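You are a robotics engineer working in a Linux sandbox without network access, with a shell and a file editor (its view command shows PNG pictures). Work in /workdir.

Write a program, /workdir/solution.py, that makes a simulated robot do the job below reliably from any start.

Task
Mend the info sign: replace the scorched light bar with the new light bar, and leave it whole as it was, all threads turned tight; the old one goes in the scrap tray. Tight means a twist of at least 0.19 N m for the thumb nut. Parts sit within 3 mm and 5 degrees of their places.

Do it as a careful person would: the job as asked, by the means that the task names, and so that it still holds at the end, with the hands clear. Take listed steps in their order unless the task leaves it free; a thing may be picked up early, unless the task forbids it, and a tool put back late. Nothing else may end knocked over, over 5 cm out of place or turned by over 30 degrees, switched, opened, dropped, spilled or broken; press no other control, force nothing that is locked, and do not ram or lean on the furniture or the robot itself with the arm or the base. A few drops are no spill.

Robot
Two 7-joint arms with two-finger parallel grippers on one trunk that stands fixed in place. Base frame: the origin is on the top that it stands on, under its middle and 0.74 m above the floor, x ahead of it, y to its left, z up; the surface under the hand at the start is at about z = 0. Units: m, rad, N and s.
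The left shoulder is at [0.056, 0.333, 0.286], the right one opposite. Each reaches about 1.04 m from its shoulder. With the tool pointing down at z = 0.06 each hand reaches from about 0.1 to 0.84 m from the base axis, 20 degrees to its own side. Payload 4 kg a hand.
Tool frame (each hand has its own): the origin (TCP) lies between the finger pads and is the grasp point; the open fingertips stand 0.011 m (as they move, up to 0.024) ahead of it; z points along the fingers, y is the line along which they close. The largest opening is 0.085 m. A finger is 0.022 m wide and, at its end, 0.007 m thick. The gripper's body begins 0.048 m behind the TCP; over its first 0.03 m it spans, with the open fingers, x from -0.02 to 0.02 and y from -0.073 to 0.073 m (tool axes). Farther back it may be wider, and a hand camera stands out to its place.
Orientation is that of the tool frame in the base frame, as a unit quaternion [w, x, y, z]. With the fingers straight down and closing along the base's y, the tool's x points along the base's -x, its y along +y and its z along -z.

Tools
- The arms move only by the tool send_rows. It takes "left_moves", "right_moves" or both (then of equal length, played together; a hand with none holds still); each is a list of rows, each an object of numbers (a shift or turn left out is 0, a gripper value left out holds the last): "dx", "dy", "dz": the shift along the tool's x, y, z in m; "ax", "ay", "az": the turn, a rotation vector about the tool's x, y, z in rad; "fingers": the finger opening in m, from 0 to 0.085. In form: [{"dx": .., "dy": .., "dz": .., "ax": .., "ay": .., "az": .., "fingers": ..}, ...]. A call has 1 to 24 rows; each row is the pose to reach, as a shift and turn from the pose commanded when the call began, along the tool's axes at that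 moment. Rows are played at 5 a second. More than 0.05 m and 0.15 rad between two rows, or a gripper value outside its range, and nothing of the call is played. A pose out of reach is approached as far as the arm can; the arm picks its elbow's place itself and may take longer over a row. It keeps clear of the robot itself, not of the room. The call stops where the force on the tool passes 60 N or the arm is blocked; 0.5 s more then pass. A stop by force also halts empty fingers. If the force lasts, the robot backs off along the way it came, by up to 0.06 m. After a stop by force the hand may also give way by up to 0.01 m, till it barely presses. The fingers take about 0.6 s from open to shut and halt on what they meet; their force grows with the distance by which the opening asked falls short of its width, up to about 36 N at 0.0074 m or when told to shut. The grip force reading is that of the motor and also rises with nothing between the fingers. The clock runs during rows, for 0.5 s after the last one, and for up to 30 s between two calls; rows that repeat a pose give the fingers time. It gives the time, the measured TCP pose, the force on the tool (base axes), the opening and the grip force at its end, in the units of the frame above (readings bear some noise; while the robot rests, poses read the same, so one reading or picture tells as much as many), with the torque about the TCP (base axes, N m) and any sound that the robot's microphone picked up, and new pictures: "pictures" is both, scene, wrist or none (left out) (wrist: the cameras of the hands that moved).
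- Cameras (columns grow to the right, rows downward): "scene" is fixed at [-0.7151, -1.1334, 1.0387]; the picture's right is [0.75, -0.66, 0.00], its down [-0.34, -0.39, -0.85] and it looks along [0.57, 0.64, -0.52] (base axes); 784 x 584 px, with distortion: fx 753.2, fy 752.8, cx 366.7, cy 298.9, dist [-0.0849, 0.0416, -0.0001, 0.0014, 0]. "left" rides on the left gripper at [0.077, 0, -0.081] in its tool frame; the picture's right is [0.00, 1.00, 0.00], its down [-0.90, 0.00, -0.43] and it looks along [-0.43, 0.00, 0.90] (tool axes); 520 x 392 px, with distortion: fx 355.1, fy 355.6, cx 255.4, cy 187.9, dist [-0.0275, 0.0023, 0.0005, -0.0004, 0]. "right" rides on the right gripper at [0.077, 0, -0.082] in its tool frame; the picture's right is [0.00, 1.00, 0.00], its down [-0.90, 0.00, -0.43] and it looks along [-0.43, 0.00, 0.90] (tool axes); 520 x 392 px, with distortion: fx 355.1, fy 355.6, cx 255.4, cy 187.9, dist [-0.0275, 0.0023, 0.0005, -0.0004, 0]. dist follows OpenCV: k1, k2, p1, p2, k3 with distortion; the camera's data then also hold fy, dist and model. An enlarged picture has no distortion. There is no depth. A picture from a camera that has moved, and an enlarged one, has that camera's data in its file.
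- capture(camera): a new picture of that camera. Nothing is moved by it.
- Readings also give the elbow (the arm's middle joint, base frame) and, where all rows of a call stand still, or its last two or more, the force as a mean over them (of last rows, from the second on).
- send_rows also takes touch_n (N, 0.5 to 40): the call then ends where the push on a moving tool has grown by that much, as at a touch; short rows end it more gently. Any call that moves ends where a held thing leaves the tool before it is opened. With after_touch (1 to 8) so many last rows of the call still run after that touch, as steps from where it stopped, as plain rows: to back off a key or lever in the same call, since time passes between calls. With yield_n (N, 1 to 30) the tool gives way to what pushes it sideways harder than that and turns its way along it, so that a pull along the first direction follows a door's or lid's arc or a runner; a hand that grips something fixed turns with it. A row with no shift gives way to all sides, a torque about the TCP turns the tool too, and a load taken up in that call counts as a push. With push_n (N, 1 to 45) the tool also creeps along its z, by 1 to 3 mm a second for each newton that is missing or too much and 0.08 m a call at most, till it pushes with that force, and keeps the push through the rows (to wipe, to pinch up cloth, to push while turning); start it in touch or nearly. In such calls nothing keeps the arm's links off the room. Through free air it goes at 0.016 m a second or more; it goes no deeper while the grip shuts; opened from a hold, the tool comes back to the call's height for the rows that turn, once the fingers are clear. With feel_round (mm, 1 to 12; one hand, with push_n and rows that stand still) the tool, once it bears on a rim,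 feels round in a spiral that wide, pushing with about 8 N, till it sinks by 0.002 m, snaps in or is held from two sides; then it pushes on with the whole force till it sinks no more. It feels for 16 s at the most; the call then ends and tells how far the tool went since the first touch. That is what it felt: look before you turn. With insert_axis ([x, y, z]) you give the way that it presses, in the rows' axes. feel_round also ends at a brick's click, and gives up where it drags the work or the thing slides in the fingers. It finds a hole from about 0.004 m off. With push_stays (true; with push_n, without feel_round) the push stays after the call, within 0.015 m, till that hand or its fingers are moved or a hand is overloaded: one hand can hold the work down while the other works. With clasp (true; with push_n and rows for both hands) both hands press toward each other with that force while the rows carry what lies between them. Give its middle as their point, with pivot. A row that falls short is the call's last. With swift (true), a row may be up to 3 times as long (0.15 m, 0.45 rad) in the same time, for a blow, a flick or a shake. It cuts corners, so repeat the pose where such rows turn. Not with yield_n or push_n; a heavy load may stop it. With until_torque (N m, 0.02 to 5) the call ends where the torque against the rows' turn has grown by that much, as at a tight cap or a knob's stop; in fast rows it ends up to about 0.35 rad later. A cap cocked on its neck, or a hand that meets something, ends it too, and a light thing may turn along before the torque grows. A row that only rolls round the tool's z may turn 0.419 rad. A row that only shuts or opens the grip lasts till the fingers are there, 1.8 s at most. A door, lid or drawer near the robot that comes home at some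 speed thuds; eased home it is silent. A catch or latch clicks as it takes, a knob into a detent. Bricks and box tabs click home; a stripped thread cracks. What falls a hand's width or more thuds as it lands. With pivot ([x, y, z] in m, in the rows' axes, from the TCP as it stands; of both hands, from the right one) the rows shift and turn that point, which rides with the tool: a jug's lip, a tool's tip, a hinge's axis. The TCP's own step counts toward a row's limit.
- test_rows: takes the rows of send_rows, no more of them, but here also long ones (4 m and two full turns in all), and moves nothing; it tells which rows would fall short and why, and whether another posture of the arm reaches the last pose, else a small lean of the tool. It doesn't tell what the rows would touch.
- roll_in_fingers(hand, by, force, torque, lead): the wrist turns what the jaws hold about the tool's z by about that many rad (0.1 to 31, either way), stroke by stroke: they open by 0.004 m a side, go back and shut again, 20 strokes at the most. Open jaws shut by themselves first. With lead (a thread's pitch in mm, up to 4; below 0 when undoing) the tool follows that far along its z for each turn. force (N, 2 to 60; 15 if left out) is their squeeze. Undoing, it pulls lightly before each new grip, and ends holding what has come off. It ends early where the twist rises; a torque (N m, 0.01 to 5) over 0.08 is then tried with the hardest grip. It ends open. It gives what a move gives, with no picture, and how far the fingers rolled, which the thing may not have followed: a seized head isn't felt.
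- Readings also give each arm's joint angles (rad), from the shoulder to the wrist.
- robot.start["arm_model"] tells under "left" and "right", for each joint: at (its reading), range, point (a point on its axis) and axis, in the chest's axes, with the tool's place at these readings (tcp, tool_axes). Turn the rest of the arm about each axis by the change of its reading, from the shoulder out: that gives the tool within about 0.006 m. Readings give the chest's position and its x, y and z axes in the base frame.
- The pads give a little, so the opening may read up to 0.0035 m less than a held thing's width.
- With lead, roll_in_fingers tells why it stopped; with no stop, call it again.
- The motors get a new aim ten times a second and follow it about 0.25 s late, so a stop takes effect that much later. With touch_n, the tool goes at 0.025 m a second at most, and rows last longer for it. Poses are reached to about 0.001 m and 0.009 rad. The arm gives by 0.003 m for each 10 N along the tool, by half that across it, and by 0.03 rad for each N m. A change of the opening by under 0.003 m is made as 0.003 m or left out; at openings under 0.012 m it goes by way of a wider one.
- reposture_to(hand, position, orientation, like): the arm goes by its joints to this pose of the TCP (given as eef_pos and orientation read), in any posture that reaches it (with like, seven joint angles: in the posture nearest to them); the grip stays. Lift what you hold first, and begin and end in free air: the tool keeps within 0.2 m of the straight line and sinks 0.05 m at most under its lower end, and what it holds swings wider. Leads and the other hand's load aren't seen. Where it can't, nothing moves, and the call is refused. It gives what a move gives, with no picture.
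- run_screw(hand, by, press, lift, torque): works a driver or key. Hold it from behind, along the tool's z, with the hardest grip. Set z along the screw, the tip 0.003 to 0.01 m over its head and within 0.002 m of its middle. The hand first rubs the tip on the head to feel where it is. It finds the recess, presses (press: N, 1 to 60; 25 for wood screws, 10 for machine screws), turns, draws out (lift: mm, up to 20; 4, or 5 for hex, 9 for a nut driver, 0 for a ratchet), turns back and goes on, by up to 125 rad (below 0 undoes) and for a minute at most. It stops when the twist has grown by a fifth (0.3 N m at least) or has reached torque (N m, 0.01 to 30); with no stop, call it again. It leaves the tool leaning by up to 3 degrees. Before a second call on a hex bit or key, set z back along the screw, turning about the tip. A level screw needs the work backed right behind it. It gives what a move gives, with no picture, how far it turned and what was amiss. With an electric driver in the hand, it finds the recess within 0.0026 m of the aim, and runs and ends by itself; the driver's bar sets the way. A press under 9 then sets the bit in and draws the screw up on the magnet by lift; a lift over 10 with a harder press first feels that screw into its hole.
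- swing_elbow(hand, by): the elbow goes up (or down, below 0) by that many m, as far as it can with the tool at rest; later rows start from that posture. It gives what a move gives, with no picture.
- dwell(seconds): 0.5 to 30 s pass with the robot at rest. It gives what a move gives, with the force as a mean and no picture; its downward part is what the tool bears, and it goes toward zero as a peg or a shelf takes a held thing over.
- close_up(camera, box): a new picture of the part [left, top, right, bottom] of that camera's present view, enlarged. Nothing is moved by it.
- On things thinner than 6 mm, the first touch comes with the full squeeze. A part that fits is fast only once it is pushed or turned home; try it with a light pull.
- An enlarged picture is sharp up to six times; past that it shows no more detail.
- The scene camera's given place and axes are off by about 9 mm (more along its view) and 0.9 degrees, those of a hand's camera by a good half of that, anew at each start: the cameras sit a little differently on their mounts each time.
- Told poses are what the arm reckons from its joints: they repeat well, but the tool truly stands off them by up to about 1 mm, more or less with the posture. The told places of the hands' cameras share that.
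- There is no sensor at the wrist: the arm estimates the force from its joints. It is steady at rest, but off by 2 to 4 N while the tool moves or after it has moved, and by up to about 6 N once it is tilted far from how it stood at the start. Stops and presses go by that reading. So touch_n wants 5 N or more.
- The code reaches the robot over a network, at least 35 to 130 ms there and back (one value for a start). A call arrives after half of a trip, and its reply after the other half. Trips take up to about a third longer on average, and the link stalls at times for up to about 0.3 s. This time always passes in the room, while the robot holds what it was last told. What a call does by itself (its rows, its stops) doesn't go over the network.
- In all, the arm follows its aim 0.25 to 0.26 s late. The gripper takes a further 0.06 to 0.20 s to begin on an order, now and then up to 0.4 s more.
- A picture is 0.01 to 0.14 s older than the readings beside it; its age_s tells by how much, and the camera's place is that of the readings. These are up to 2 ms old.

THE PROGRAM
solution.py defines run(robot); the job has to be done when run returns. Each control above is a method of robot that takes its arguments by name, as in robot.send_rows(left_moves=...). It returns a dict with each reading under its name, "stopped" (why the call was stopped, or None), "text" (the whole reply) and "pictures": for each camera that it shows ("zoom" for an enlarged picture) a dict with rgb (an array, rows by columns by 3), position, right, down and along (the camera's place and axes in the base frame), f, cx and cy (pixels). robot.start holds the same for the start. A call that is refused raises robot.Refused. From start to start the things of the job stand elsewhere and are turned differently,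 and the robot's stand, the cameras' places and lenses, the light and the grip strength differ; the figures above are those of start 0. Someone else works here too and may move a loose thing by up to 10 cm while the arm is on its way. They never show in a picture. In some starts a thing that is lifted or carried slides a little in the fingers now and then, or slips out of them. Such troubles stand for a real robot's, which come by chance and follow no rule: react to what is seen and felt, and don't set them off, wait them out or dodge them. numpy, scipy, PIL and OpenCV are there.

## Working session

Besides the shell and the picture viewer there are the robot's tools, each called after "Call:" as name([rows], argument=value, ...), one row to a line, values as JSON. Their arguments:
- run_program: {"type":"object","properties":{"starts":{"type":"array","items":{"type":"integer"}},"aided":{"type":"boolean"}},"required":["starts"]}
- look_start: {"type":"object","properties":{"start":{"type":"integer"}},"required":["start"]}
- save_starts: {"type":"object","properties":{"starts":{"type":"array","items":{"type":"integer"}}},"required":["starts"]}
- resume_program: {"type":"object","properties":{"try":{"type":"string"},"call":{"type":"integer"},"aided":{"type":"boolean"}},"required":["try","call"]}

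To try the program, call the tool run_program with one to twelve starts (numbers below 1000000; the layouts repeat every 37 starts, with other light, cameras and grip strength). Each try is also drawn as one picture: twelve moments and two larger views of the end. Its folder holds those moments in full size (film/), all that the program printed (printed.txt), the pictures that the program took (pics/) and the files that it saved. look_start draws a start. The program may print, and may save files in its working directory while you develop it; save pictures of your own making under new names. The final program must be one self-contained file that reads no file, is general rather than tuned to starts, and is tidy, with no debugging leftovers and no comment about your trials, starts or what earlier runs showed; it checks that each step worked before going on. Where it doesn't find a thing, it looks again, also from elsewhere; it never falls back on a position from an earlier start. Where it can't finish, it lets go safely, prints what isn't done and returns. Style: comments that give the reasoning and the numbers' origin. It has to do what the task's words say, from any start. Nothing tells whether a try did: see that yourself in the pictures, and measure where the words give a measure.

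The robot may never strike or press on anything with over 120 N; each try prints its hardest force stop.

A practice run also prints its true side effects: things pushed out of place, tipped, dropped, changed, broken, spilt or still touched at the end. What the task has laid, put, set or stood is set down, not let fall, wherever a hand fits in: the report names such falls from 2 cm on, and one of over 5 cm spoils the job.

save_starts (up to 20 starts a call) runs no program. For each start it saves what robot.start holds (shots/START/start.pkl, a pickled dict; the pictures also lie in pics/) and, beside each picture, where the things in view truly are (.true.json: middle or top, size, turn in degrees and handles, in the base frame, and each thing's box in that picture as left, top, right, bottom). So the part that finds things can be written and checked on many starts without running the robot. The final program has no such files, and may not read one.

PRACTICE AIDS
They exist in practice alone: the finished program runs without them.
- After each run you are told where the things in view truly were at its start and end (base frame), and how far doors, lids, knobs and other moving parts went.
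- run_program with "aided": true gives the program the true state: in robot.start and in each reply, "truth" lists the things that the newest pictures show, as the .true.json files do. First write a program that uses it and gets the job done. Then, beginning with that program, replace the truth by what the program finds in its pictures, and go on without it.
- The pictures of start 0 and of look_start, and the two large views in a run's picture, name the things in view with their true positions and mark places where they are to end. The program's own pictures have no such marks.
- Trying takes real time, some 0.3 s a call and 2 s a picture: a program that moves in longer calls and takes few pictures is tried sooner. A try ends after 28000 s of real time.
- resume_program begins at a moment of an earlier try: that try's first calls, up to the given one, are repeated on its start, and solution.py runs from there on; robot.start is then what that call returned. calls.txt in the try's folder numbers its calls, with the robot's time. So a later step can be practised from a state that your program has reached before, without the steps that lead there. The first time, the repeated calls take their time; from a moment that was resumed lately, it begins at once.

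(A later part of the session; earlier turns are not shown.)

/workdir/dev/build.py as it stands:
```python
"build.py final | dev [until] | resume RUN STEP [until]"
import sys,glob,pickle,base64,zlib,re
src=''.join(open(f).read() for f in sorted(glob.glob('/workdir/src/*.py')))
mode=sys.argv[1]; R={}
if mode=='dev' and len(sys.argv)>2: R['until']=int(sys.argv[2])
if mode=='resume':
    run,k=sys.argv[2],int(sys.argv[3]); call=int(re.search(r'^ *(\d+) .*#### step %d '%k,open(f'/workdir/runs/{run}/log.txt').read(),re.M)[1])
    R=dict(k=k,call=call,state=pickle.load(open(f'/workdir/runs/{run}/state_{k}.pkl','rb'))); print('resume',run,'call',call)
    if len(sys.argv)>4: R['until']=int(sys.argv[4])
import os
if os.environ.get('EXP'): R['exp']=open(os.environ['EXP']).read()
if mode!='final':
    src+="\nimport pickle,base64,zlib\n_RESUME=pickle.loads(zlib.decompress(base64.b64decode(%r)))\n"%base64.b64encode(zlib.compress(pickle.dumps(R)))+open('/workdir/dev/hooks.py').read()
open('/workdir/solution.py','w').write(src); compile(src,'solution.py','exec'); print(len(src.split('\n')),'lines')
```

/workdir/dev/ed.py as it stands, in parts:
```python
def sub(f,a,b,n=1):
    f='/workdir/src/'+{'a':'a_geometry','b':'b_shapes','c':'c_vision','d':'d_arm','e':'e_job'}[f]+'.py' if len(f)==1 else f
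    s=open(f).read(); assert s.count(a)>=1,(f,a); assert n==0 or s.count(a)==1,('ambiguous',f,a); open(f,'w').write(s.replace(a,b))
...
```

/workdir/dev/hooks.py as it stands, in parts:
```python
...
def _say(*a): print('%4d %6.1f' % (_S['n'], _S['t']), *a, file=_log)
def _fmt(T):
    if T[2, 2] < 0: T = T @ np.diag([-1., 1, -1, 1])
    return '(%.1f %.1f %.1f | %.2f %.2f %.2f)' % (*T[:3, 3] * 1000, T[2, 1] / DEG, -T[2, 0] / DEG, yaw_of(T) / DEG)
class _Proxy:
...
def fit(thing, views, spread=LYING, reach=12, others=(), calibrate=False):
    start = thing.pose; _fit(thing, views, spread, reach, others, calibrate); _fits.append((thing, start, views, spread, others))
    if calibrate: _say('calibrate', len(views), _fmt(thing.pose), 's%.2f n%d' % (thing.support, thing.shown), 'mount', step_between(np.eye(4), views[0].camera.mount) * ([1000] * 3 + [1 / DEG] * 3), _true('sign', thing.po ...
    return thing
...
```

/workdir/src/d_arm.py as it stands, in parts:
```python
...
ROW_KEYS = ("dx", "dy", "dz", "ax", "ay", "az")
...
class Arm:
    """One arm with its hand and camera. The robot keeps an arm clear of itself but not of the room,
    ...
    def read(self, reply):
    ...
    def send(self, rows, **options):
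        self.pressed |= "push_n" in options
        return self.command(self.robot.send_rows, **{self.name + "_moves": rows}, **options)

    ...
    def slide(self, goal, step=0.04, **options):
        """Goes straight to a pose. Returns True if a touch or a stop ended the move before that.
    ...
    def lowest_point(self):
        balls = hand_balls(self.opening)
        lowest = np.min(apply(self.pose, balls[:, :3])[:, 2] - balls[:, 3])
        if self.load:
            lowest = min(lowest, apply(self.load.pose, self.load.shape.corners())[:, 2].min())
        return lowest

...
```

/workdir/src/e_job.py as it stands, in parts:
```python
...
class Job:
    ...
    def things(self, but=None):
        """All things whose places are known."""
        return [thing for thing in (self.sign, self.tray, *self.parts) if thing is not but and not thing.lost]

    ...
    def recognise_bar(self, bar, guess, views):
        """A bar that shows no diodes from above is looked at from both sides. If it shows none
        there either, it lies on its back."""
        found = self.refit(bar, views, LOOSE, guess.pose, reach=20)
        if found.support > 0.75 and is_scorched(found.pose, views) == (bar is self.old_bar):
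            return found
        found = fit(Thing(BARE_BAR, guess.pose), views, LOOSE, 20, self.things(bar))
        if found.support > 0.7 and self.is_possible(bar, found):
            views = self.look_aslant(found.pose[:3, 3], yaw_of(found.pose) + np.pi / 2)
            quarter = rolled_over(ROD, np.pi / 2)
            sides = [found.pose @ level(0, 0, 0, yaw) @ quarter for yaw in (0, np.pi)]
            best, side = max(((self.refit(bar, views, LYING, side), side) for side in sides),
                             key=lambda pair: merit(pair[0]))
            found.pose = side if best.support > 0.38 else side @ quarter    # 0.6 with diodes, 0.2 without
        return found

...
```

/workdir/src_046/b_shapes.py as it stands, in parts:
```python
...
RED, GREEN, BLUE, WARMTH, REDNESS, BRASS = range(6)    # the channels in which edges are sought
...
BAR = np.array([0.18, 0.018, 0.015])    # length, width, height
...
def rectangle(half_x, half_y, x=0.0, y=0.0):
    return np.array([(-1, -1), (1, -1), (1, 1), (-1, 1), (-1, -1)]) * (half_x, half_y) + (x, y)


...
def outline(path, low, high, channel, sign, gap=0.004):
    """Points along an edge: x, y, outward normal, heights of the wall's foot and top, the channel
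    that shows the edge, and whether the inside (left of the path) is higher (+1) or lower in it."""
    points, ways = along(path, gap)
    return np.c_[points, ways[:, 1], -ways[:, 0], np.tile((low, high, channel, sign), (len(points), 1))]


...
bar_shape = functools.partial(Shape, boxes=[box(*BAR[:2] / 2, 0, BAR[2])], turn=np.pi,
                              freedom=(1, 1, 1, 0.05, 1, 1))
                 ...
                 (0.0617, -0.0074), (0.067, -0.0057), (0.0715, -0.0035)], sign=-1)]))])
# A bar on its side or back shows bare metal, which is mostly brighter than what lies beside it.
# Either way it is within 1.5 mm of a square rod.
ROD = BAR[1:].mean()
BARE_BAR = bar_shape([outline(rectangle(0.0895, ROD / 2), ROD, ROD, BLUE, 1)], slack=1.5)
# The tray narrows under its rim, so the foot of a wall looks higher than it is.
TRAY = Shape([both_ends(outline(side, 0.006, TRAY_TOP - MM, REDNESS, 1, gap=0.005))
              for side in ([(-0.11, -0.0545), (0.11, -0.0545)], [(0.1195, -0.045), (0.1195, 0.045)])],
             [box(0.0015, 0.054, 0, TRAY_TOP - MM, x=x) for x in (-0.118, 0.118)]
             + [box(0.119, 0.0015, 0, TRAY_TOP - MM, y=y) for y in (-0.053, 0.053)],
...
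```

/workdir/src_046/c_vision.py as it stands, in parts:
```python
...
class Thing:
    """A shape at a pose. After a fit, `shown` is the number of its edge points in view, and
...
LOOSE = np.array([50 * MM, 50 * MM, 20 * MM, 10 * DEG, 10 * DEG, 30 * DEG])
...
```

View /workdir/dev/m.jpg

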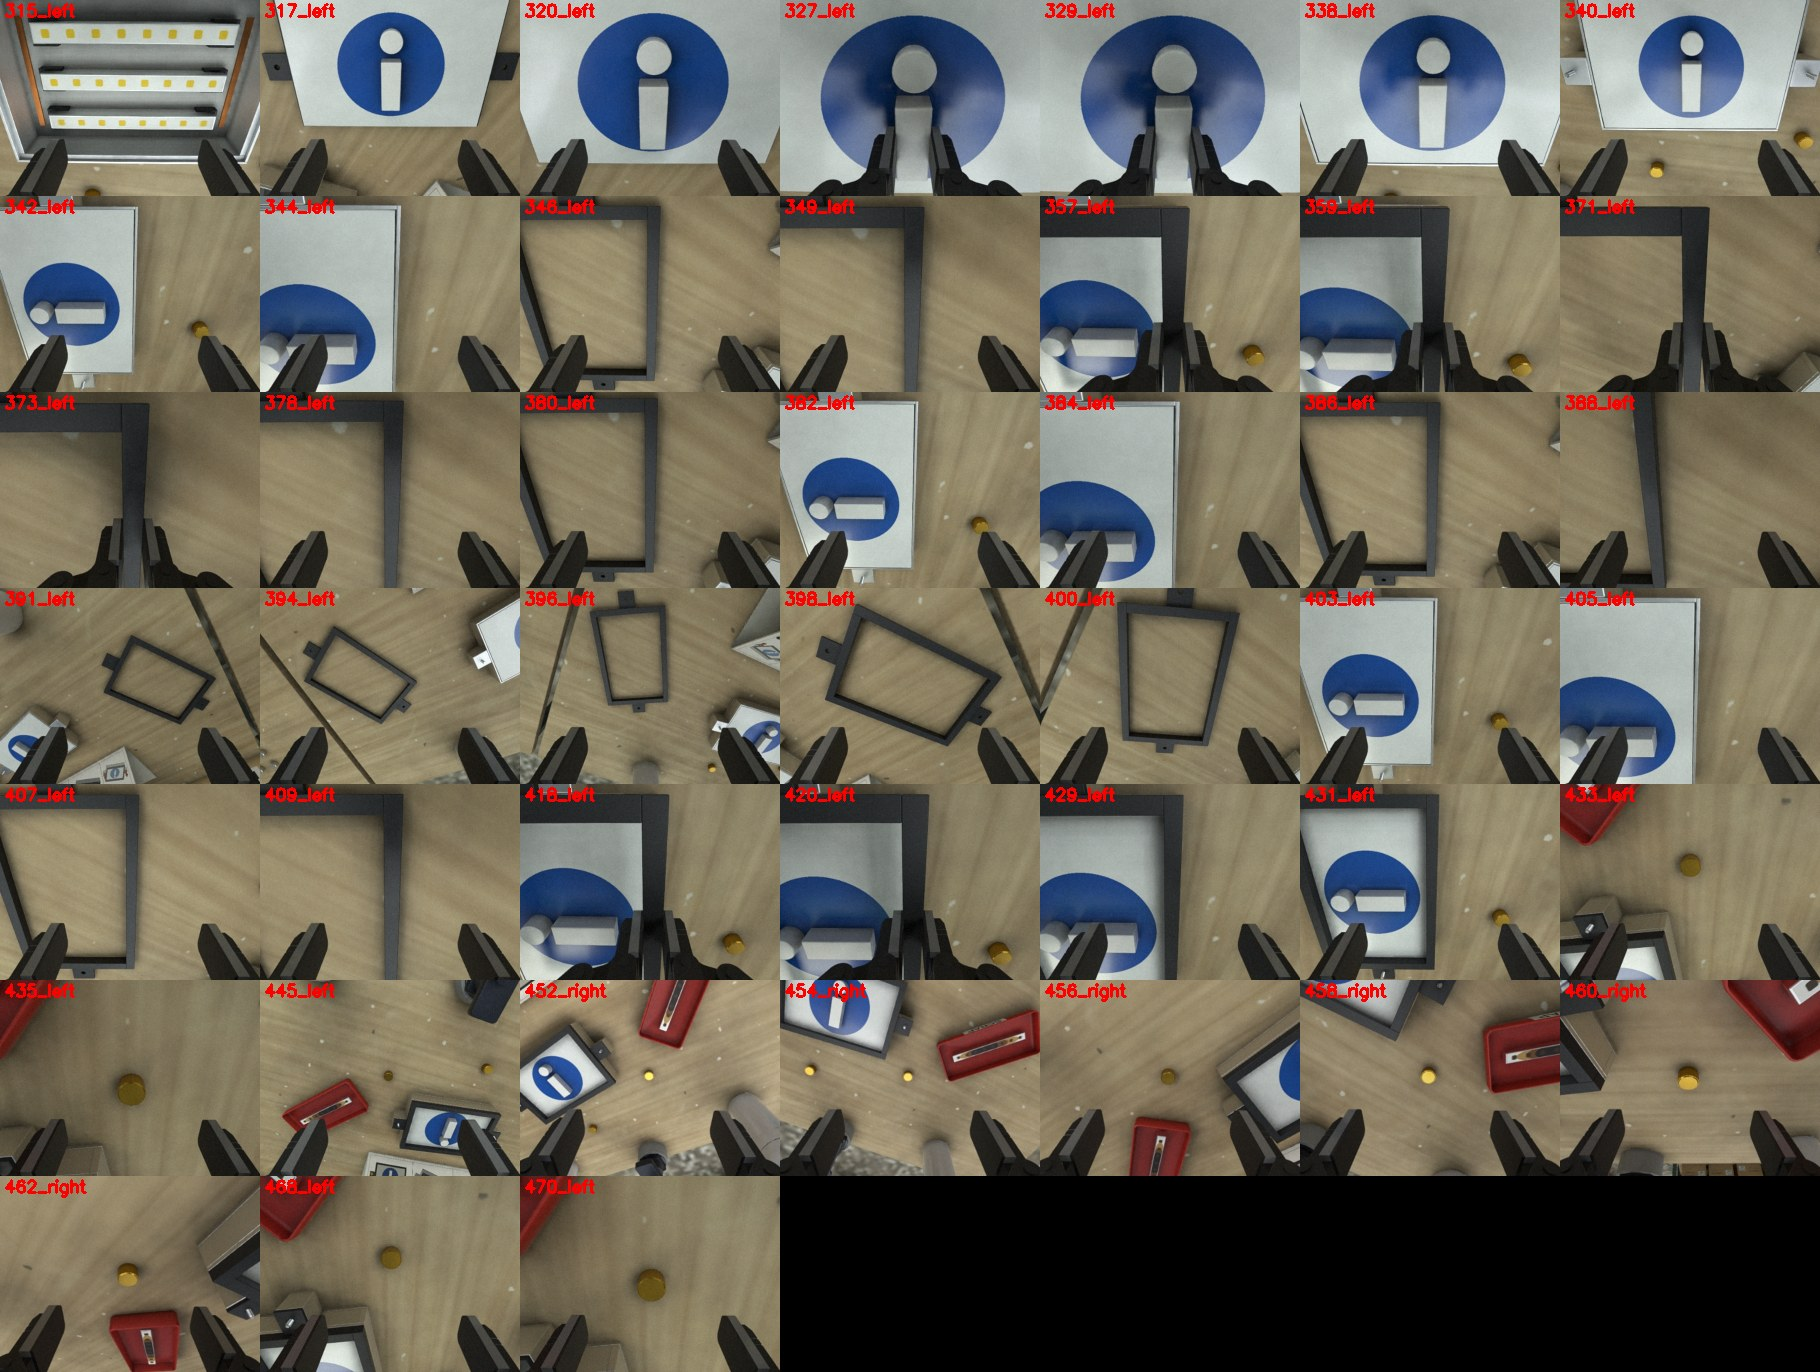

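```bash
cd /workdir; cp -r src src_062; cat dev/ed.py; ls dev; cat dev/hooks.py | head -150
```

```text
def sub(f,a,b,n=1):
    f='/workdir/src/'+{'a':'a_geometry','b':'b_shapes','c':'c_vision','d':'d_arm','e':'e_job'}[f]+'.py' if len(f)==1 else f
    s=open(f).read(); assert s.count(a)>=1,(f,a); assert n==0 or s.count(a)==1,('ambiguous',f,a); open(f,'w').write(s.replace(a,b))
def between(f,a,b,new):
    f='/workdir/src/'+{'a':'a_geometry','b':'b_shapes','c':'c_vision','d':'d_arm','e':'e_job'}[f]+'.py' if len(f)==1 else f
    s=open(f).read(); i=s.index(a); j=s.index(b,i+1) if b else len(s); open(f,'w').write(s[:i]+new+s[j:])
alias.py
build.py
ctx.sh
dims.py
dims2.py
ed.py
ends.py
exp_retry.py
exp_rim.py
fake.py
fin.py
final_060.py
final_062.py
first.py
hooks.py
inside.py
leaf2.py
lg.sh
lib.py
lst.py
m.jpg
m005.jpg
m011.jpg
m012.jpg
m014.jpg
m2.jpg
m_ends.jpg
mont.py
ov.py
plan.png
plan.py
pv.py
rec.py
seat.py
sheet0.jpg
sheet1.jpg
sheet2.jpg
sheet3.jpg
single.py
st.py
survey.py
t1.py
t10.py
t11.py
t12.py
t13.py
t14.py
t15.py
t2.py
t20.py
t21.py
t219.py
t219b.py
t22.py
t23.py
t24.py
t25.py
t26.py
t27.py
t28.py
t3.py
t30.py
t31.py
t32.py
t33.py
t34.py
t35.py
t36.py
t4.py
t5.py
t6.py
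t7.py
t8.py
t9.py
tight.py
twoarm.py
x1.py
x10.py
x11.py
x12.py
x13.py
x14.py
x15.py
x16.py
x17.py
x18.py
x2.py
x3.py
x4.py
x5.py
x6.py
x7.py
x8.py
x9.py
xlib.py


# ================================================================ development hooks
import pickle as _pk, os as _os, time as _time, traceback as _tb
np.set_printoptions(precision=2, suppress=True, linewidth=200)
_log = open('log.txt', 'w', buffering=1); _rec = open('rec.pkl', 'wb'); _S = dict(n=0, t=0, truth=[], k=0, job=None)
def _say(*a): print('%4d %6.1f' % (_S['n'], _S['t']), *a, file=_log)
def _fmt(T):
    if T[2, 2] < 0: T = T @ np.diag([-1., 1, -1, 1])
    return '(%.1f %.1f %.1f | %.2f %.2f %.2f)' % (*T[:3, 3] * 1000, T[2, 1] / DEG, -T[2, 0] / DEG, yaw_of(T) / DEG)
class _Proxy:
    def __init__(s, r): s.r = r; s.start = r.start; s.Refused = r.Refused
    def __getattr__(s, name):
        def call(**k):
            try: r = getattr(s.r, name)(**k)
            except s.r.Refused as e: _S['n'] += 1; _say('REFUSED', name, e, k); raise
            _S['n'] += 1; _S['t'] = r.get('time_s', _S['t'])
            if r.get('truth'): t = r['truth']; _S['truth'] = t['things'] if isinstance(t, dict) else t
            if name in ('capture', 'close_up'): return r
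            h = k.get('hand') or ('left' if 'left_moves' in k else 'right'); rows = k.get(h + '_moves')
            w, x, y, z = r[h + '_orientation']; T = motion(r[h + '_eef_pos'], Rotation.from_quat([x, y, z, w]).as_rotvec())
            extra = [l for l in r['text'].split('\n') if l and 'joints allow' not in l and not l.startswith(('stopped in', 'left_', 'right_', 'chest', 'time_s', 'truth'))]
            _say('   ', h[0].upper(), name[:4], '' if not rows else '%dx%s' % (len(rows), {a: round(b, 4) for a, b in rows[-1].items() if abs(b) > 5e-5 or a == 'fingers'}),
                 {a: b for a, b in k.items() if a not in ('left_moves', 'right_moves', 'hand', 'position', 'orientation', 'like')} or '', '->', _fmt(T), 'F', np.array(r[h + '_contact_force']), 'Tz', r[h + '_wrist_torque'][2], 'w', r[h + '_grip_width'],
                 'q', np.array(r[h + '_joint angles']), ('STOP ' + r['stopped'][:110]) if r['stopped'] else '', ('TEXT %s' % extra) if extra else '')
            return r
        return call
def _draw(view, things, others):
    im = cv2.resize(np.clip(view.rgb * view.camera.gain * 255, 0, 255).astype(np.uint8), None, fx=1.5, fy=1.5, interpolation=cv2.INTER_CUBIC)
    for t in things:
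        P, px, n, ch, sg = visible_edges(view, t, others)
        if len(P):
            d, st = find_edges(view, px, n, ch, sg, 2 * t.shape.slack)
            for p, dd, ss in zip(px, d, st):
                cv2.circle(im, tuple(np.round(((p + .5) * 1.5 - .5) * 16).astype(int).tolist()), 16, (0, 255, 0) if ss > FAINT and abs(dd) < 1.2 * t.shape.slack else (255, 0, 0), -1, cv2.LINE_AA, 4)
    return im[:, :, ::-1]
_look = Arm.look
def _look2(s):
    v = _look(s); v.n = _S['n']; _S['last'] = v
    _pk.dump(('view', v.n, s.name, dict(told=v.told, focal=v.focal, centre=v.centre, dist=v.dist, tool=v.tool, opening=v.opening, truth=_S['truth'])), _rec); _rec.flush()
    return v
Arm.look = _look2
_NAMES = {'sign': 'sign housing', 'frame': 'sign frame', 'face': 'sign face', 'new bar': 'new light bar', 'scorched bar': 'scorched light bar'}
def _true(name, pose):
    c = [t for t in _S['truth'] if t['name'] == _NAMES.get(name, name) and 'centre' in t]
    if not c: return ''
    t = min(c, key=lambda t: length(t['centre'] - pose[:3, 3])); return 'TRUE %s z%s y%s t%s' % (np.round(np.array(t['centre'][:2]) * 1000), round(t['foot_top_z'][0] * 1000), t['yaw'], t['tilt'])
_fit = fit; _fits = []
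def fit(thing, views, spread=LYING, reach=12, others=(), calibrate=False):
    start = thing.pose; _fit(thing, views, spread, reach, others, calibrate); _fits.append((thing, start, views, spread, others))
    if calibrate: _say('calibrate', len(views), _fmt(thing.pose), 's%.2f n%d' % (thing.support, thing.shown), 'mount', step_between(np.eye(4), views[0].camera.mount) * ([1000] * 3 + [1 / DEG] * 3), _true('sign', thing.pose))
    return thing
_os.makedirs('ov', exist_ok=True)
def _report(tag, name):
    if not _fits: return
    t, start, views, spread, others = max(_fits, key=lambda f: merit(f[0])); k = len(_fits); _fits.clear(); v = views[-1]
    _say(tag, name, _fmt(t.pose), 'd', step_between(start, t.pose) * ([1000] * 3 + [1 / DEG] * 3), 's%.2f n%d' % (t.support, t.shown), 'fits', k, _true(name, t.pose))
    cv2.imwrite('ov/%04d_%s_%s.jpg' % (v.n, tag, name.replace(' ', '')), _draw(v, [t], others), [cv2.IMWRITE_JPEG_QUALITY, 80])
    _pk.dump(('fit', tag, name, dict(edges=t.shape.edges.astype('f4'), boxes=t.shape.boxes, start=start, pose=t.pose, views=[w.n for w in views], spread=spread, support=t.support, seen=t.shown, mount=v.camera.mount, gain=v.camera.gain, others=[(o.shape.boxes, o.pose) for o in others])), _rec); _rec.flush()
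def _wrap(name, namer=None):
    f = getattr(Job, name)
    def g(s, *a, **k):
        if namer: _fits.clear()
        else: _say('==', name, *[getattr(x, 'name', '') for x in a])
        try: r = f(s, *a, **k)
        except Trouble as e:
            if not getattr(e, 'said', 0): e.said = 1; _say('TROUBLE', e)
            raise
        except Exception as e:
            if not getattr(e, 'said', 0): e.said = 1; _say('TROUBLE CRASH', _tb.format_exc())
            raise
        finally:
            if namer: _report(name, namer(*a))
        if not namer and r is not None:
            _say('  ', name, '=', *[getattr(x, 'name', None) or (_fmt(x) if np.shape(x) == (4, 4) else round(float(x), 4) if np.isscalar(x) else '') for x in (r if isinstance(r, (tuple, list)) else [r])])
        return r
    setattr(Job, name, g)
_wrap('measure', lambda t, *a: t.name); _wrap('check_hold', lambda a, *v: a.load.name if a.load else '')
for _n in 'get_bearings make_room calibrate identify find tell_bars_apart choose close_in lift lower ease_in let_go put_down park_load take_out scrap fit_in plan_strokes is_loose unscrew start_thread run_down twist_borne screw_on withdraw turn_nut turn_bar hand_over'.split():
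    if hasattr(Job, _n): _wrap(_n)
_refit = Job.refit
def _refit2(s, thing, views, spread, start=None, reach=12):
    if reach != 12: _fits.clear()
    r = _refit(s, thing, views, spread, start, reach)
    if reach != 12: _report('close', thing.name)
    return r
Job.refit = _refit2
_guesses = Job.guesses
def _guesses2(s, *a, **k):
    r = _guesses(s, *a, **k); _say('guesses', *['%s%s s%.2f n%d' % ('bare' * (t.shape is BARE_BAR), _fmt(t.pose), t.support, t.shown) for t in r]); return r
Job.guesses = _guesses2
def _wrapr(name):
    f = getattr(Job, name)
    def g(s, thing, guess, views):
        r = f(s, thing, guess, views); _say(name, _fmt(r.pose), 'tilt %.0f z-axis' % (tilt_of(r.pose) / DEG), r.pose[:3, 2], 's%.2f n%d' % (r.support, r.shown), _true(thing.name, r.pose))
        cv2.imwrite('ov/%04d_%s.jpg' % (_S['n'], name), _draw(_S['last'], [r], s.things(thing)), [cv2.IMWRITE_JPEG_QUALITY, 80]); return r
    setattr(Job, name, g)
_wrapr('recognise_nut'); _wrapr('recognise_bar')
_tb0 = top_brightness
def top_brightness(pose, views):
    r = _tb0(pose, views); _say('top_brightness %.2f' % r, pose[:3, 2]); return r
_cand = likeliest
def likeliest(*a, **k):
    t = _cand(*a, **k); _say('likeliest', '%s s%.2f n%d' % (_fmt(t.pose), t.support, t.shown)); return t
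def _state(job):
    things = {n: (t.pose, t.rest, t.lost, getattr(t, 'inside', None), getattr(t, 'seat', None)) for n, t in enumerate([job.sign, job.tray, *job.parts])}
    return dict(things=things, leaflet=job.room.leaflet and job.room.leaflet.pose, lay_by=job.lay_by and job.lay_by.pose, berth=job.berth, bench=None if job.bench is None else np.packbits(job.bench),
                arms=[(a.camera.mount, a.camera.gain, a.pose, a.joints, a.opening) for a in job.arms])
_carry = Job.carry_out
def _carry2(s, step):
    _S['job'] = s; _S['k'] += 1
    if _S['k'] <= _RESUME.get('k', 0) - 1: return True
    if _S['k'] > max(_RESUME.get('until', 99), _RESUME.get('k', 0)): return True
    if _S['k'] == _RESUME.get('k'):
        st = _RESUME['state']; s.room.leaflet = Thing(LEAFLET, st['leaflet']); s.lay_by = Thing(FRAME, st['lay_by']); s.berth = st['berth']; s.bench = np.unpackbits(st['bench'])[:BENCH.xy[..., 0].size].reshape(BENCH.xy.shape[:2]) > 0
        for n, t in enumerate([s.sign, s.tray, *s.parts]): t.pose, t.rest, t.lost, t.inside, t.seat = st['things'][n]
        for a, x in zip(s.arms, st['arms']): a.camera.mount, a.camera.gain, a.pose, a.joints, a.opening = x
    _say('#### step', _S['k'], 'cpu %.0f' % _time.process_time()); _pk.dump(_state(s), open('state_%d.pkl' % _S['k'], 'wb'))
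    if _S['k'] == _RESUME.get('k') and _RESUME.get('exp'): exec(_RESUME['exp'], dict(globals(), job=s))
    if _S['k'] > _RESUME.get('until', 99): return True
    r = _carry(s, step)
    if _S['k'] == 1 and s.bench is not None: cv2.imwrite('bench.png', s.bench.T[::-1, ::-1].astype(np.uint8) * 255)
    return r
Job.carry_out = _carry2
_run = run
TRIES = 6
def run(robot):
    p = _Proxy(robot); _S['n'] = _RESUME.get('call', 0)
    if _RESUME.get('k'):
        p.start = {h + k: v for h in ('left', 'right') for k, v in {'_orientation': [0, 0, 1, 0], '_eef_pos': [0, 0, 0], '_joint angles': [0] * 7, '_contact_force': [0] * 3, '_wrist_torque': [0] * 3, '_grip_width': 0.085}.items()}
    try: _run(p)
    except Exception: _say('CRASH', _tb.format_exc()); print(_tb.format_exc()[-1200:])
    _say('END cpu %.0f' % _time.process_time())
```

```bash
cd /workdir; cat dev/xlib.py; for f in dev/x1[0-8].py dev/exp_rim.py; do echo "--- $f"; head -30 $f; done | head -220; ls runs | awk -F_ '{print $1}' | uniq -c | tr '\n' ' '; ls runs/05[89]* runs/061* -d
```

```text
import numpy as np
from scipy.spatial.transform import Rotation as Ro
class H:
    def __init__(s,robot,hand): s.r=robot; s.h=hand; s.last=robot.start; s.log=open('log.txt','w',buffering=1)
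    def say(s,*a): print(*a,file=s.log)
    def g(s,k): return s.last[s.h+'_'+k]
    @property
    def p(s): return np.array(s.g('eef_pos'))
    @property
    def R(s): w,x,y,z=s.g('orientation'); return Ro.from_quat([x,y,z,w]).as_matrix()
    @property
    def yaw(s): R=s.R; return np.arctan2(-R[1,0],-R[0,0])
    def send(s,rows,tag='',quiet=False,**o):
        s.last=r=s.r.send_rows(**{s.h+'_moves':rows},**o)
        if not quiet or r['stopped']: s.say('%7.1f'%r['time_s'],tag,len(rows),{k:round(v,4) for k,v in rows[-1].items()},o or '','->',np.round(s.p*1000,1),'yaw %.1f'%np.degrees(s.yaw),'F',s.g('contact_force'),'T',s.g('wrist_torque'),'w',s.g('grip_width'),'g',s.g('grip_force'),(r['stopped'] or '')[:100])
        return r['stopped']
def roll(a,dz=0,step=0.41):
    n=int(abs(a)/step)+1; return [{'az':a*k/n,'dz':dz*k/n} for k in range(1,n+1)]
def goto(h,p,yaw_step=0.0,fingers=None):
    d=h.R.T@(np.array(p)-h.p); n=int(abs(yaw_step)/0.41)+1
    rows=[{'dx':d[0]*k/n,'dy':d[1]*k/n,'dz':d[2]*k/n,'az':yaw_step*k/n} for k in range(1,n+1)]
    return rows
def truth(h,robot,name='thumb nut'):
    r=robot.capture(camera=h.h); t=r.get('truth') or []; t=t['things'] if isinstance(t,dict) else t
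    h.say('   truth',[(x['centre'],x['yaw'],x.get('tilt')) for x in t if x['name']==name])
--- dev/x10.py
def run(robot):
    L=H(robot,'left'); yaw=np.radians(-96.6); c=np.array([0.3362,0.1127,0]); S=Rz(yaw)
    def P(x,y,z): return c+S@np.array([x,y,z])
    def probe(tag,x,y,z0,z1,ty):
        L.move(P(x,y,z0),down(ty)); L.move(P(x,y,z0),down(ty)); a=S.T@(L.p-c); e=logR(down(ty).T@L.R)
        L.move(P(x,y,z1),down(ty),touch_n=6,step=0.003)
        print(tag,(x,y),'from',a*1000,e,'to',S.T@(L.p-c)*1000,L.F,bool(L.last['stopped']))
        L.move(L.p+[0,0,z0-L.p[2]])
    ty=yaw+np.pi
    for x,y in [(0,0),(0.001,0),(0.002,0),(-0.001,0),(-0.002,0),(0,0.001),(0,0.002),(0,-0.001),(0,-0.002)]:
        probe('bar',x,y,0.047,0.028,ty)
    L.move(P(0,0,0.047),down(ty)); L.move(P(0,0,0.028),touch_n=6,step=0.003); L.say('seat'); L.grip(0.03,1); L.move(P(0,0,0.15)); tr(L,'new light bar','sign housing')
    # face
    fy=np.radians(-98.); fc=np.array([0.3683,0.587,0]); F=Rz(fy)
    jgo(L,fc+F@[0,-0.015,0.16],fy+1.5*np.pi); L.grip(0.045,1); tr(L,'sign face')
    L.move(fc+F@[0,-0.015,0.044]); L.move(fc+F@[0,-0.015,0.044],down(fy+1.5*np.pi)); L.grip(0,1); L.say('grip')
    L.move(L.p+[0,0,0.08]); ty=yaw+1.5*np.pi
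    jgo(L,P(0,-0.015,0.12),ty); tr(L,'sign face','sign housing')
    for x,y in [(0,0),(0.001,0),(0.002,0),(-0.001,0),(-0.002,0),(0,0.001),(0,0.002),(0,-0.001),(0,-0.002)]:
        probe('face',x,y-0.015,0.077,0.06,ty)
    tr(L,'sign face','sign housing')
--- dev/x11.py
def run(robot):
    L=H(robot,'left'); yaw=np.radians(-96.6); c=np.array([0.3362,0.1127,0]); S=Rz(yaw)
    def P(x,y,z): return c+S@np.array([x,y,z])
    def rel(): return S.T@(L.p-c)*1000+[0,15,0], logR(down(yaw+1.5*np.pi).T@L.R), L.F
    for mode in ('feel','wig'):
      for x,y,a in [(0.0015,0,0),(0.0015,-0.0015,0),(-0.001,0.002,0.008),(0.001,0.001,-0.015)]:
        ty=yaw+1.5*np.pi+a; y-=0.015
        L.move(P(x,y,0.077),down(ty)); L.move(P(x,y,0.06),down(ty),touch_n=6,step=0.003); print(mode,x,y+0.015,a,'touch',*rel(),L.last['time_s'])
        if mode=='feel':
            L.upd(robot.send_rows(left_moves=[{}]*3,push_n=8,feel_round=3)); print('   ',*rel(),L.last['time_s'],L.last['stopped'],[l for l in L.last['text'].split('\n') if not l.startswith(('left_','right_','chest','time'))])
        else:
            for amp in (0.0015,0.0025,0.0035):
                rows=[]
                for i in range(1,17):
                    t=i/16*2*np.pi; e=min(1,i/2,(16-i)/2)
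                    rows.append(dict(dx=amp*e*np.cos(2*t),dy=amp*e*np.sin(2*t),az=amp/0.14*e*np.sin(3*t)))
                L.upd(robot.send_rows(left_moves=rows,push_n=6)); print('   ',amp,*rel(),L.last['time_s'],L.last['stopped'])
                if L.p[2]<0.0677: break
        tr(L,'sign face','sign housing')
        L.move(L.p+[0,0,0.012])
--- dev/x12.py
def run(robot):
    L=H(robot,'left'); yaw=np.radians(-96.7); c=np.array([0.3360,0.1135,0]); S=Rz(yaw)
    def P(x,y,z): return c+S@np.array([x,y,z])
    ty=yaw+1.5*np.pi
    L.move(P(0,-0.015,0.06),down(ty),touch_n=6,step=0.003); L.upd(robot.send_rows(left_moves=[{}]*3,push_n=8,feel_round=3)); L.grip(0.04,1); L.move(L.p+[0,0,0.1],fingers=0.085)
    p,_=view_pose(P(0,0,0.04),ty,0.30,0.2); jgo(L,p,ty,0.245); tr(L,'sign face','sign housing')
    fy=np.radians(-96.9); fc=np.array([0.359,0.591,0]); F=Rz(fy)
    p,_=view_pose(fc,fy+2*np.pi,0.36,0.445); jgo(L,p,fy+2*np.pi); tr(L,'sign frame')
    g=fc+F@[0,0.079,0]
    jgo(L,g+[0,0,0.1],fy+2*np.pi); L.move(g+[0,0,0.0265],fingers=0.03); L.move(g+[0,0,0.0265],down(fy)); L.grip(0,1); L.say('grip')
    L.move(L.p+[0,0,0.1]); ty=yaw+2*np.pi; jgo(L,P(0,0.079,0.12),ty); tr(L,'sign frame','sign housing')
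    for x,y,a in [(0,0,0),(0.001,0,0),(0.002,0,0),(0.003,0,0),(-0.001,0,0),(-0.002,0,0),(0,0.001,0),(0,0.002,0),(0,-0.001,0),(0,-0.002,0),(0,-0.003,0)]:
        L.move(P(x,y+0.079,0.085),down(ty+a)); 
        L.move(P(x,y+0.079,0.06),down(ty+a),touch_n=5,step=0.003)
        print((x,y,a),'to',S.T@(L.p-c)*1000-[0,79,0],logR(down(ty).T@L.R),L.F,L.T,L.w,bool(L.last['stopped']),L.last['time_s']); tr(L,'sign frame')
        L.move(L.p+[0,0,0.088-L.p[2]])
    tr(L,'sign frame','sign housing')
--- dev/x13.py
def run(robot):
    L=H(robot,'left')
    L.grip(0.028,1); L.move(L.p+[0,0,0.08]); r=tr(L,'sign frame','sign housing')
    yaw=np.radians(-96.7); c=np.array([0.3340,0.1135,0]); S=Rz(yaw)
    def P(x,y,z): return c+S@np.array([x,y,z])
    jgo(L,[0.4793,0.33,0.1],4.6); L.move([0.4793,0.33,0.0335],fingers=0.04); L.move([0.4793,0.33,0.0335]); L.grip(0,1); L.say('grip')
    L.move(L.p+[0,0,0.09]); ty=yaw+2*np.pi
    jgo(L,P(-0.145,0,0.105),ty); tr(L,'thumb nut','sign housing'); L.shot('z',[175,130,335,250])
    for x,y in [(0,0),(0.001,0),(0.002,0),(0.003,0),(-0.001,0),(-0.002,0),(-0.003,0),(0,0.001),(0,0.002),(0,0.003),(0,-0.001),(0,-0.002),(0,-0.003)]:
        L.move(P(x-0.145,y,0.092),down(ty)); 
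        L.move(P(x-0.145,y,0.078),down(ty),touch_n=5,step=0.002)
        print((x,y),'to',S.T@(L.p-c)*1000+[145,0,0],L.F,bool(L.last['stopped']),L.last['time_s'])
        L.move(L.p+[0,0,0.093-L.p[2]])
    tr(L,'thumb nut','sign housing')
--- dev/x14.py
def run(robot):
    L=H(robot,'left')
    L.shot('z',[175,130,335,250])
    L.move(L.p+[0,0,-0.012],touch_n=5,step=0.002); L.say('touch'); tr(L,'thumb nut','sign housing')
    if L.p[2]>0.086:
        L.upd(robot.send_rows(left_moves=[{}]*3,push_n=5,feel_round=3)); L.say('feel'); tr(L,'thumb nut','sign housing')
    if L.p[2]>0.086: return
    spin(L,4.1,push_n=6); L.say('push turn'); tr(L,'thumb nut','sign housing')
    for k in range(9):
        L.grip(0.032,1); spin(L,-4.1); L.grip(0,1); L.say('regrip')
        spin(L,4.1,dz=0.00065,until_torque=0.4); L.say('turn'); r=tr(L,'thumb nut','sign housing')
        if thing(r,'thumb nut')[0]['centre'][2]<0.0535: break
    for k in range(2):
        L.upd(robot.dwell(seconds=0.5)); L.say('dwell')
--- dev/x15.py
def run(robot):
    L=H(robot,'left')
    L.grip(0.032,1); spin(L,-4.1); L.move(L.p+[0,0,0.0012]); L.grip(0,1); L.say('regrip')
    y0=yaw_now(L)
    for k in range(24):
        spin(L,0.4 if k<3 else 0.12); 
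        r=robot.capture(camera='left')
        print(k,'turned',round(y0-yaw_now(L),3),'p',L.p,'F',L.F,'T',L.T,L.w,[(t['centre'],t['yaw']) for t in thing(r,'thumb nut')+thing(r,'sign housing')],L.last['stopped'],[l for l in L.last['text'].split('\n') if 'sound' in l or 'crack' in l])
--- dev/x16.py
def run(robot):
    L=H(robot,'left')
    L.grip(0.032,1); spin(L,-2.2); L.move(L.p+[0,0,0.0016]); L.say('ready')
    for tq in (0.15,0.22,0.3,0.45):
        L.upd(robot.roll_in_fingers(hand='left',by=3.0,force=15,torque=tq,lead=1.0)); L.say('roll %.2f'%tq); tr(L,'thumb nut','sign housing')
    for k in range(5):
        L.grip(0,1); L.upd(robot.dwell(seconds=0.5)); T0=L.T[2]
        L.upd(robot.send_rows(left_moves=[{'az':0.1},{'az':0.2}])); T1=L.T[2]
        L.upd(robot.dwell(seconds=0.5)); T2=L.T[2]
        L.upd(robot.dwell(seconds=2)); T3=L.T[2]
        L.grip(0.032,1); T4=L.T[2]
        L.upd(robot.dwell(seconds=0.5)); T5=L.T[2]
        print('T',T0,T1,T2,T3,T4,T5); tr(L,'thumb nut')
        spin(L,-0.2)
--- dev/x17.py
def quiet(h,p,yaw,pitch=0.):
    q=planar(h,p,yaw,pitch)
    try: h.rep(p,down(yaw,pitch),like=q); return True
    except h.r.Refused as e: print('refused',h.n,p,yaw,e); return False
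def run(robot):
    L=H(robot,'left'); R=H(robot,'right'); sign=None
    print(L.q,R.q)
    for h in (L,R): h.move(h.p+[0,0,0.40-h.p[2]])
    for h,sg in ((L,1),(R,-1)):
        ys=[0.8,2.37,3.94,5.5]
        if h.q[6]<0: ys=ys[::-1]
        for y in ys:
            if quiet(h,[0.40,sg*0.30,0.45],sg*y):
                r=h.shot('survey'); sign=(thing(r,'sign frame') or [sign])[0]
        h.say('survey')
    print(sign)
    c=np.array(sign['centre'])
    for h,o,sg in ((L,R,1),(R,L,-1)):
        quiet(o,[0.2,-sg*0.62,0.42],-sg*(np.pi+1.1))
        _,az=az_of(h,c)
        for z,ys in ((0.32,[5.24,3.14,1.05]),(0.14,[1.05,3.14,5.24])):
            for y in ys:
                if quiet(h,[c[0],c[1],z],az+sg*y): h.shot('cal')
        h.say('cal')
        if sg==1:
            h.move([c[0],c[1],0.16]); p0=h.p.copy(); R0=h.R.copy(); cmd=np.zeros(3)
            for d in [(0,0,0)]*2+[(0,0,0.001)]*6+[(0.0003,0,0)]*5+[(0,0.0003,0)]*5+[(0,0,0.005)]*3+[(0,0,-0.01)]*3+[(0,0,0.0005)]*5:
                cmd+=d; h.upd(robot.send_rows(left_moves=[dict(dx=d[0],dy=d[1],dz=d[2])])); print(d,((R0.T@(h.p-p0)-cmd)*1000).round(1),(logR(R0.T@h.R)*1000).round(0),h.F)
        h.move([c[0],c[1],0.36])
--- dev/x18.py
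def yawnut(arm):
    arm.look(); _say('NUTS', [(t['centre'], t['yaw']) for t in _S['truth'] if t['name']=='thumb nut'], [(t['centre'], t['yaw']) for t in _S['truth'] if t['name']=='sign housing'])
for nut in job.nuts:
    for attempt in range(4):
        try:
            job.take_stock()
            arm, low, high = job.plan_strokes(nut); sweep = high - low
            seats = job.sign.pose @ nut.seat @ np.array([level(0, 0, 0, yaw) for yaw in np.arange(8) * np.pi / 4])
            _, hold, _ = job.choose_or_stage(nut, seats, [arm])
            job.pick(arm, nut, hold)
            yaw = high - yaw_of(hold @ inverse(nut.grasps[0])) - yaw_of(job.sign.pose)
            job.lower(arm, nut.seat @ level(0, 0, 0, yaw), job.sign)
            job.ease_in(arm, nut.entry - 0.0015, force=5, radius=3)
            break
        except Trouble as e: _say('T', e)
    done = 0
    for part in (0.5, 0.5, 1.0, 1.0, sweep - 3.0):
        arm.send(roll(0, part), push_n=6); done += part
        arm.settle()
        f0 = arm.force[2]; loose = job.is_loose(arm); _say('AFTER', done, 'loose', loose)
        if loose: arm.send([{'dz': 0.0025}])
        yawnut(arm)
    arm.load, nut.inside = None, raised(nut.seat, PITCH * THREAD_TURNS)
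    turned = sweep
    def rolled(): return wrap(high - sweep / 2 - yaw_of(arm.pose @ inverse(nut.grasps[0]))) + sweep / 2
    arm.grip(nut.gape); arm.settle()
    arm.slide(job.sign.pose @ raised(nut.seat, PITCH * (THREAD_TURNS - sweep / (2 * np.pi))) @ level(0, 0, 0, low - yaw_of(job.sign.pose)) @ nut.grasps[0])
    while turned < 2 * np.pi * (THREAD_TURNS + 3):
        job.regrip(arm, nut, -rolled())
        room = max(arm.pose[2, 3] - (job.sign.pose @ nut.seat @ nut.grasps[0])[2, 3], 0)
--- dev/exp_rim.py
# place the nut with deliberate offsets, start its thread, and take it off again
nut = job.nuts[0]; _lower = job.lower
for off in [(1.2,0,0),(0,1.8,0),(-2.5,0,0),(0,-1.0,0),(-1.2,1.2,0),(2,-2,0)]:
    def lower(arm, place, base=None, off=off):
        if base is job.sign:
            _say('OFFSET', off)
            r = _lower(arm, shifted(place, np.array(off) * MM), base)
            return r
        return _lower(arm, place, base)
    job.lower = lower
    try:
        job.take_stock()
        arm, low, high = job.plan_strokes(nut)
        job.start_thread(arm, nut, low, high)
        _say('TAKEN', off)
        nut.inside = raised(nut.seat, PITCH * (THREAD_TURNS - 0.64))
        job.measure(job.sign, job.let_go(arm, nut.gape))
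        job.unscrew(nut)
    except Trouble as e:
        _say('EXPTROUBLE', e)
job.lower = _lower
      1 002       1 004       1 005       1 006       1 007       1 008       1 009       1 010       1 011       1 012       1 013       1 014       1 015       1 016       1 017       1 018       1 019       1 020       1 021       1 022       6 023       2 024       2 025       6 026       6 027       1 028       1 029       1 030       1 031       1 032       1 033       1 034       1 035       1 036       1 037       1 038       1 039      12 040       1 041       3 042       1 043      12 044      12 045       1 046       1 047       1 048       1 049       1 050       1 051       1 052       1 053       1 054       1 055       1 056      12 057       4 058       2 059      12 060       2 061      12 062 runs/058_start111
runs/058_start116
runs/058_start117
runs/058_start124
runs/059_start116
runs/059_start117
runs/061_start162
runs/061_start165
```

```bash
cd /workdir/dev; python - <<'EOF'
from ed import *
sub('b','''# A bar on its side or back shows bare metal, which is mostly brighter than what lies beside it.
# Either way it is within 1.5 mm of a square rod.
ROD = BAR[1:].mean()
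BARE_BAR = bar_shape([outline(rectangle(0.0895, ROD / 2), ROD, ROD, BLUE, 1)], slack=1.5)
''','''# A bar on its side or back shows bare metal, which is mostly brighter than what lies beside it.
# Either way it is within 1.5 mm of a square rod. That does for gripping it and for a search from
# afar; a close view needs the true width of the face, less its bevels.
ROD = BAR[1:].mean()
BARE_BAR, *BARE_FACES = [
    bar_shape([outline(rectangle(0.0895, width / 2), height, height, BLUE, 1)], slack=1.5)
    for width, height in ((ROD, ROD), (0.0143, BAR[1]), (0.0173, BAR[2]))]
''')
sub('e','''        found = fit(Thing(BARE_BAR, guess.pose), views, LOOSE, 20, self.things(bar))
''','''        found = max((fit(Thing(face, guess.pose), views, LOOSE, 20, self.things(bar)) for face in BARE_FACES),
                    key=merit)
''')
s=open('hooks.py').read()
s=s.replace("_run = run\n",'''_cmd = Arm.command
def _cmd2(s, call, **k):
    plan = _S.get('slips')
    if plan and s.load and not _S.get('in_slip'):
        p = s.load; job = _S['job']
        key = (p.name, _S['k'])
        if key in plan and p.shape.edges.size and s.lowest_point() > 0.055:
            plan[key] -= 1
            if plan[key] < 0:
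                del plan[key]; _S['in_slip'] = 1; rng = _S['rng']; pose = s.pose
                try:
                    s.load = None
                    tilt = rng.uniform(-1, 1, 3) * (0.42, 0.2, 0.1); way = np.r_[rng.uniform(-0.04, 0.04, 2), -0.015, tilt]
                    _say('FORCED SLIP', p.name, _fmt(p.pose), way)
                    rows = [dict(zip(ROW_KEYS, (way * i / 4).tolist())) for i in range(1, 5)]
                    rows[1]['fingers'] = 0.06
                    s.send(rows + [{**rows[-1], 'fingers': 0.06}] * 3 + [{**rows[-1], 'fingers': 0.0}]); s.slide(pose); s.load = p
                finally: _S['in_slip'] = 0
    return _cmd(s, call, **k)
Arm.command = _cmd2
_run = run
''')
s=s.replace("    p = _Proxy(robot); _S['n'] = _RESUME.get('call', 0)\n","""    p = _Proxy(robot); _S['n'] = _RESUME.get('call', 0)
    if _RESUME.get('slips'):
        rng = _S['rng'] = np.random.default_rng(int(abs(robot.start['right_eef_pos'][0]) * 1e4) + int(np.sum(robot.start['pictures']['left']['rgb'][100], dtype=int)))
        _S['slips'] = {key: int(rng.integers(0, 5)) for key, chance in _RESUME['slips'].items() if rng.random() < chance}; _say('slips', _S['slips'])
""")
open('hooks.py','w').write(s)
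s=open('build.py').read()
s=s.replace("if mode!='final':","if os.environ.get('SLIPS'): R['slips']=eval(os.environ['SLIPS'])\nif mode!='final':")
open('build.py','w').write(s)
EOF
cd /workdir; SLIPS="{('scorched bar',8):1,('new bar',9):1}" python dev/build.py dev 11; cat dev/lg.sh dev/ctx.sh
```

```text
2049 lines
#!/bin/bash
# lg.sh RUN FROMSTEP TOSTEP [all]
awk -v a=$2 -v b=$3 '/#### step/{k=$5} k>=a&&k<=b' runs/$1/log.txt | if [ -z "$4" ]; then grep -v -E '^ *[0-9]+ +[0-9.]+     [LR] ' ; else sed -e 's/ q \[[^]]*\]//' ; fi | cut -c1-${W:-210}
#!/bin/bash
# ctx.sh RUN FROMCALL TOCALL
awk -v a=$2 -v b=$3 '$1>=a&&$1<=b' runs/$1/log.txt | grep -v "== let_go\|let_go =\|== lower\|== lift\|== put_down" | sed -e 's/ q \[[^]]*\]//' -e "s/'a[xy]': [-0-9.e]*,\? \?//g" -e 's/  */ /g' | cut -c1-${W:-200}
```

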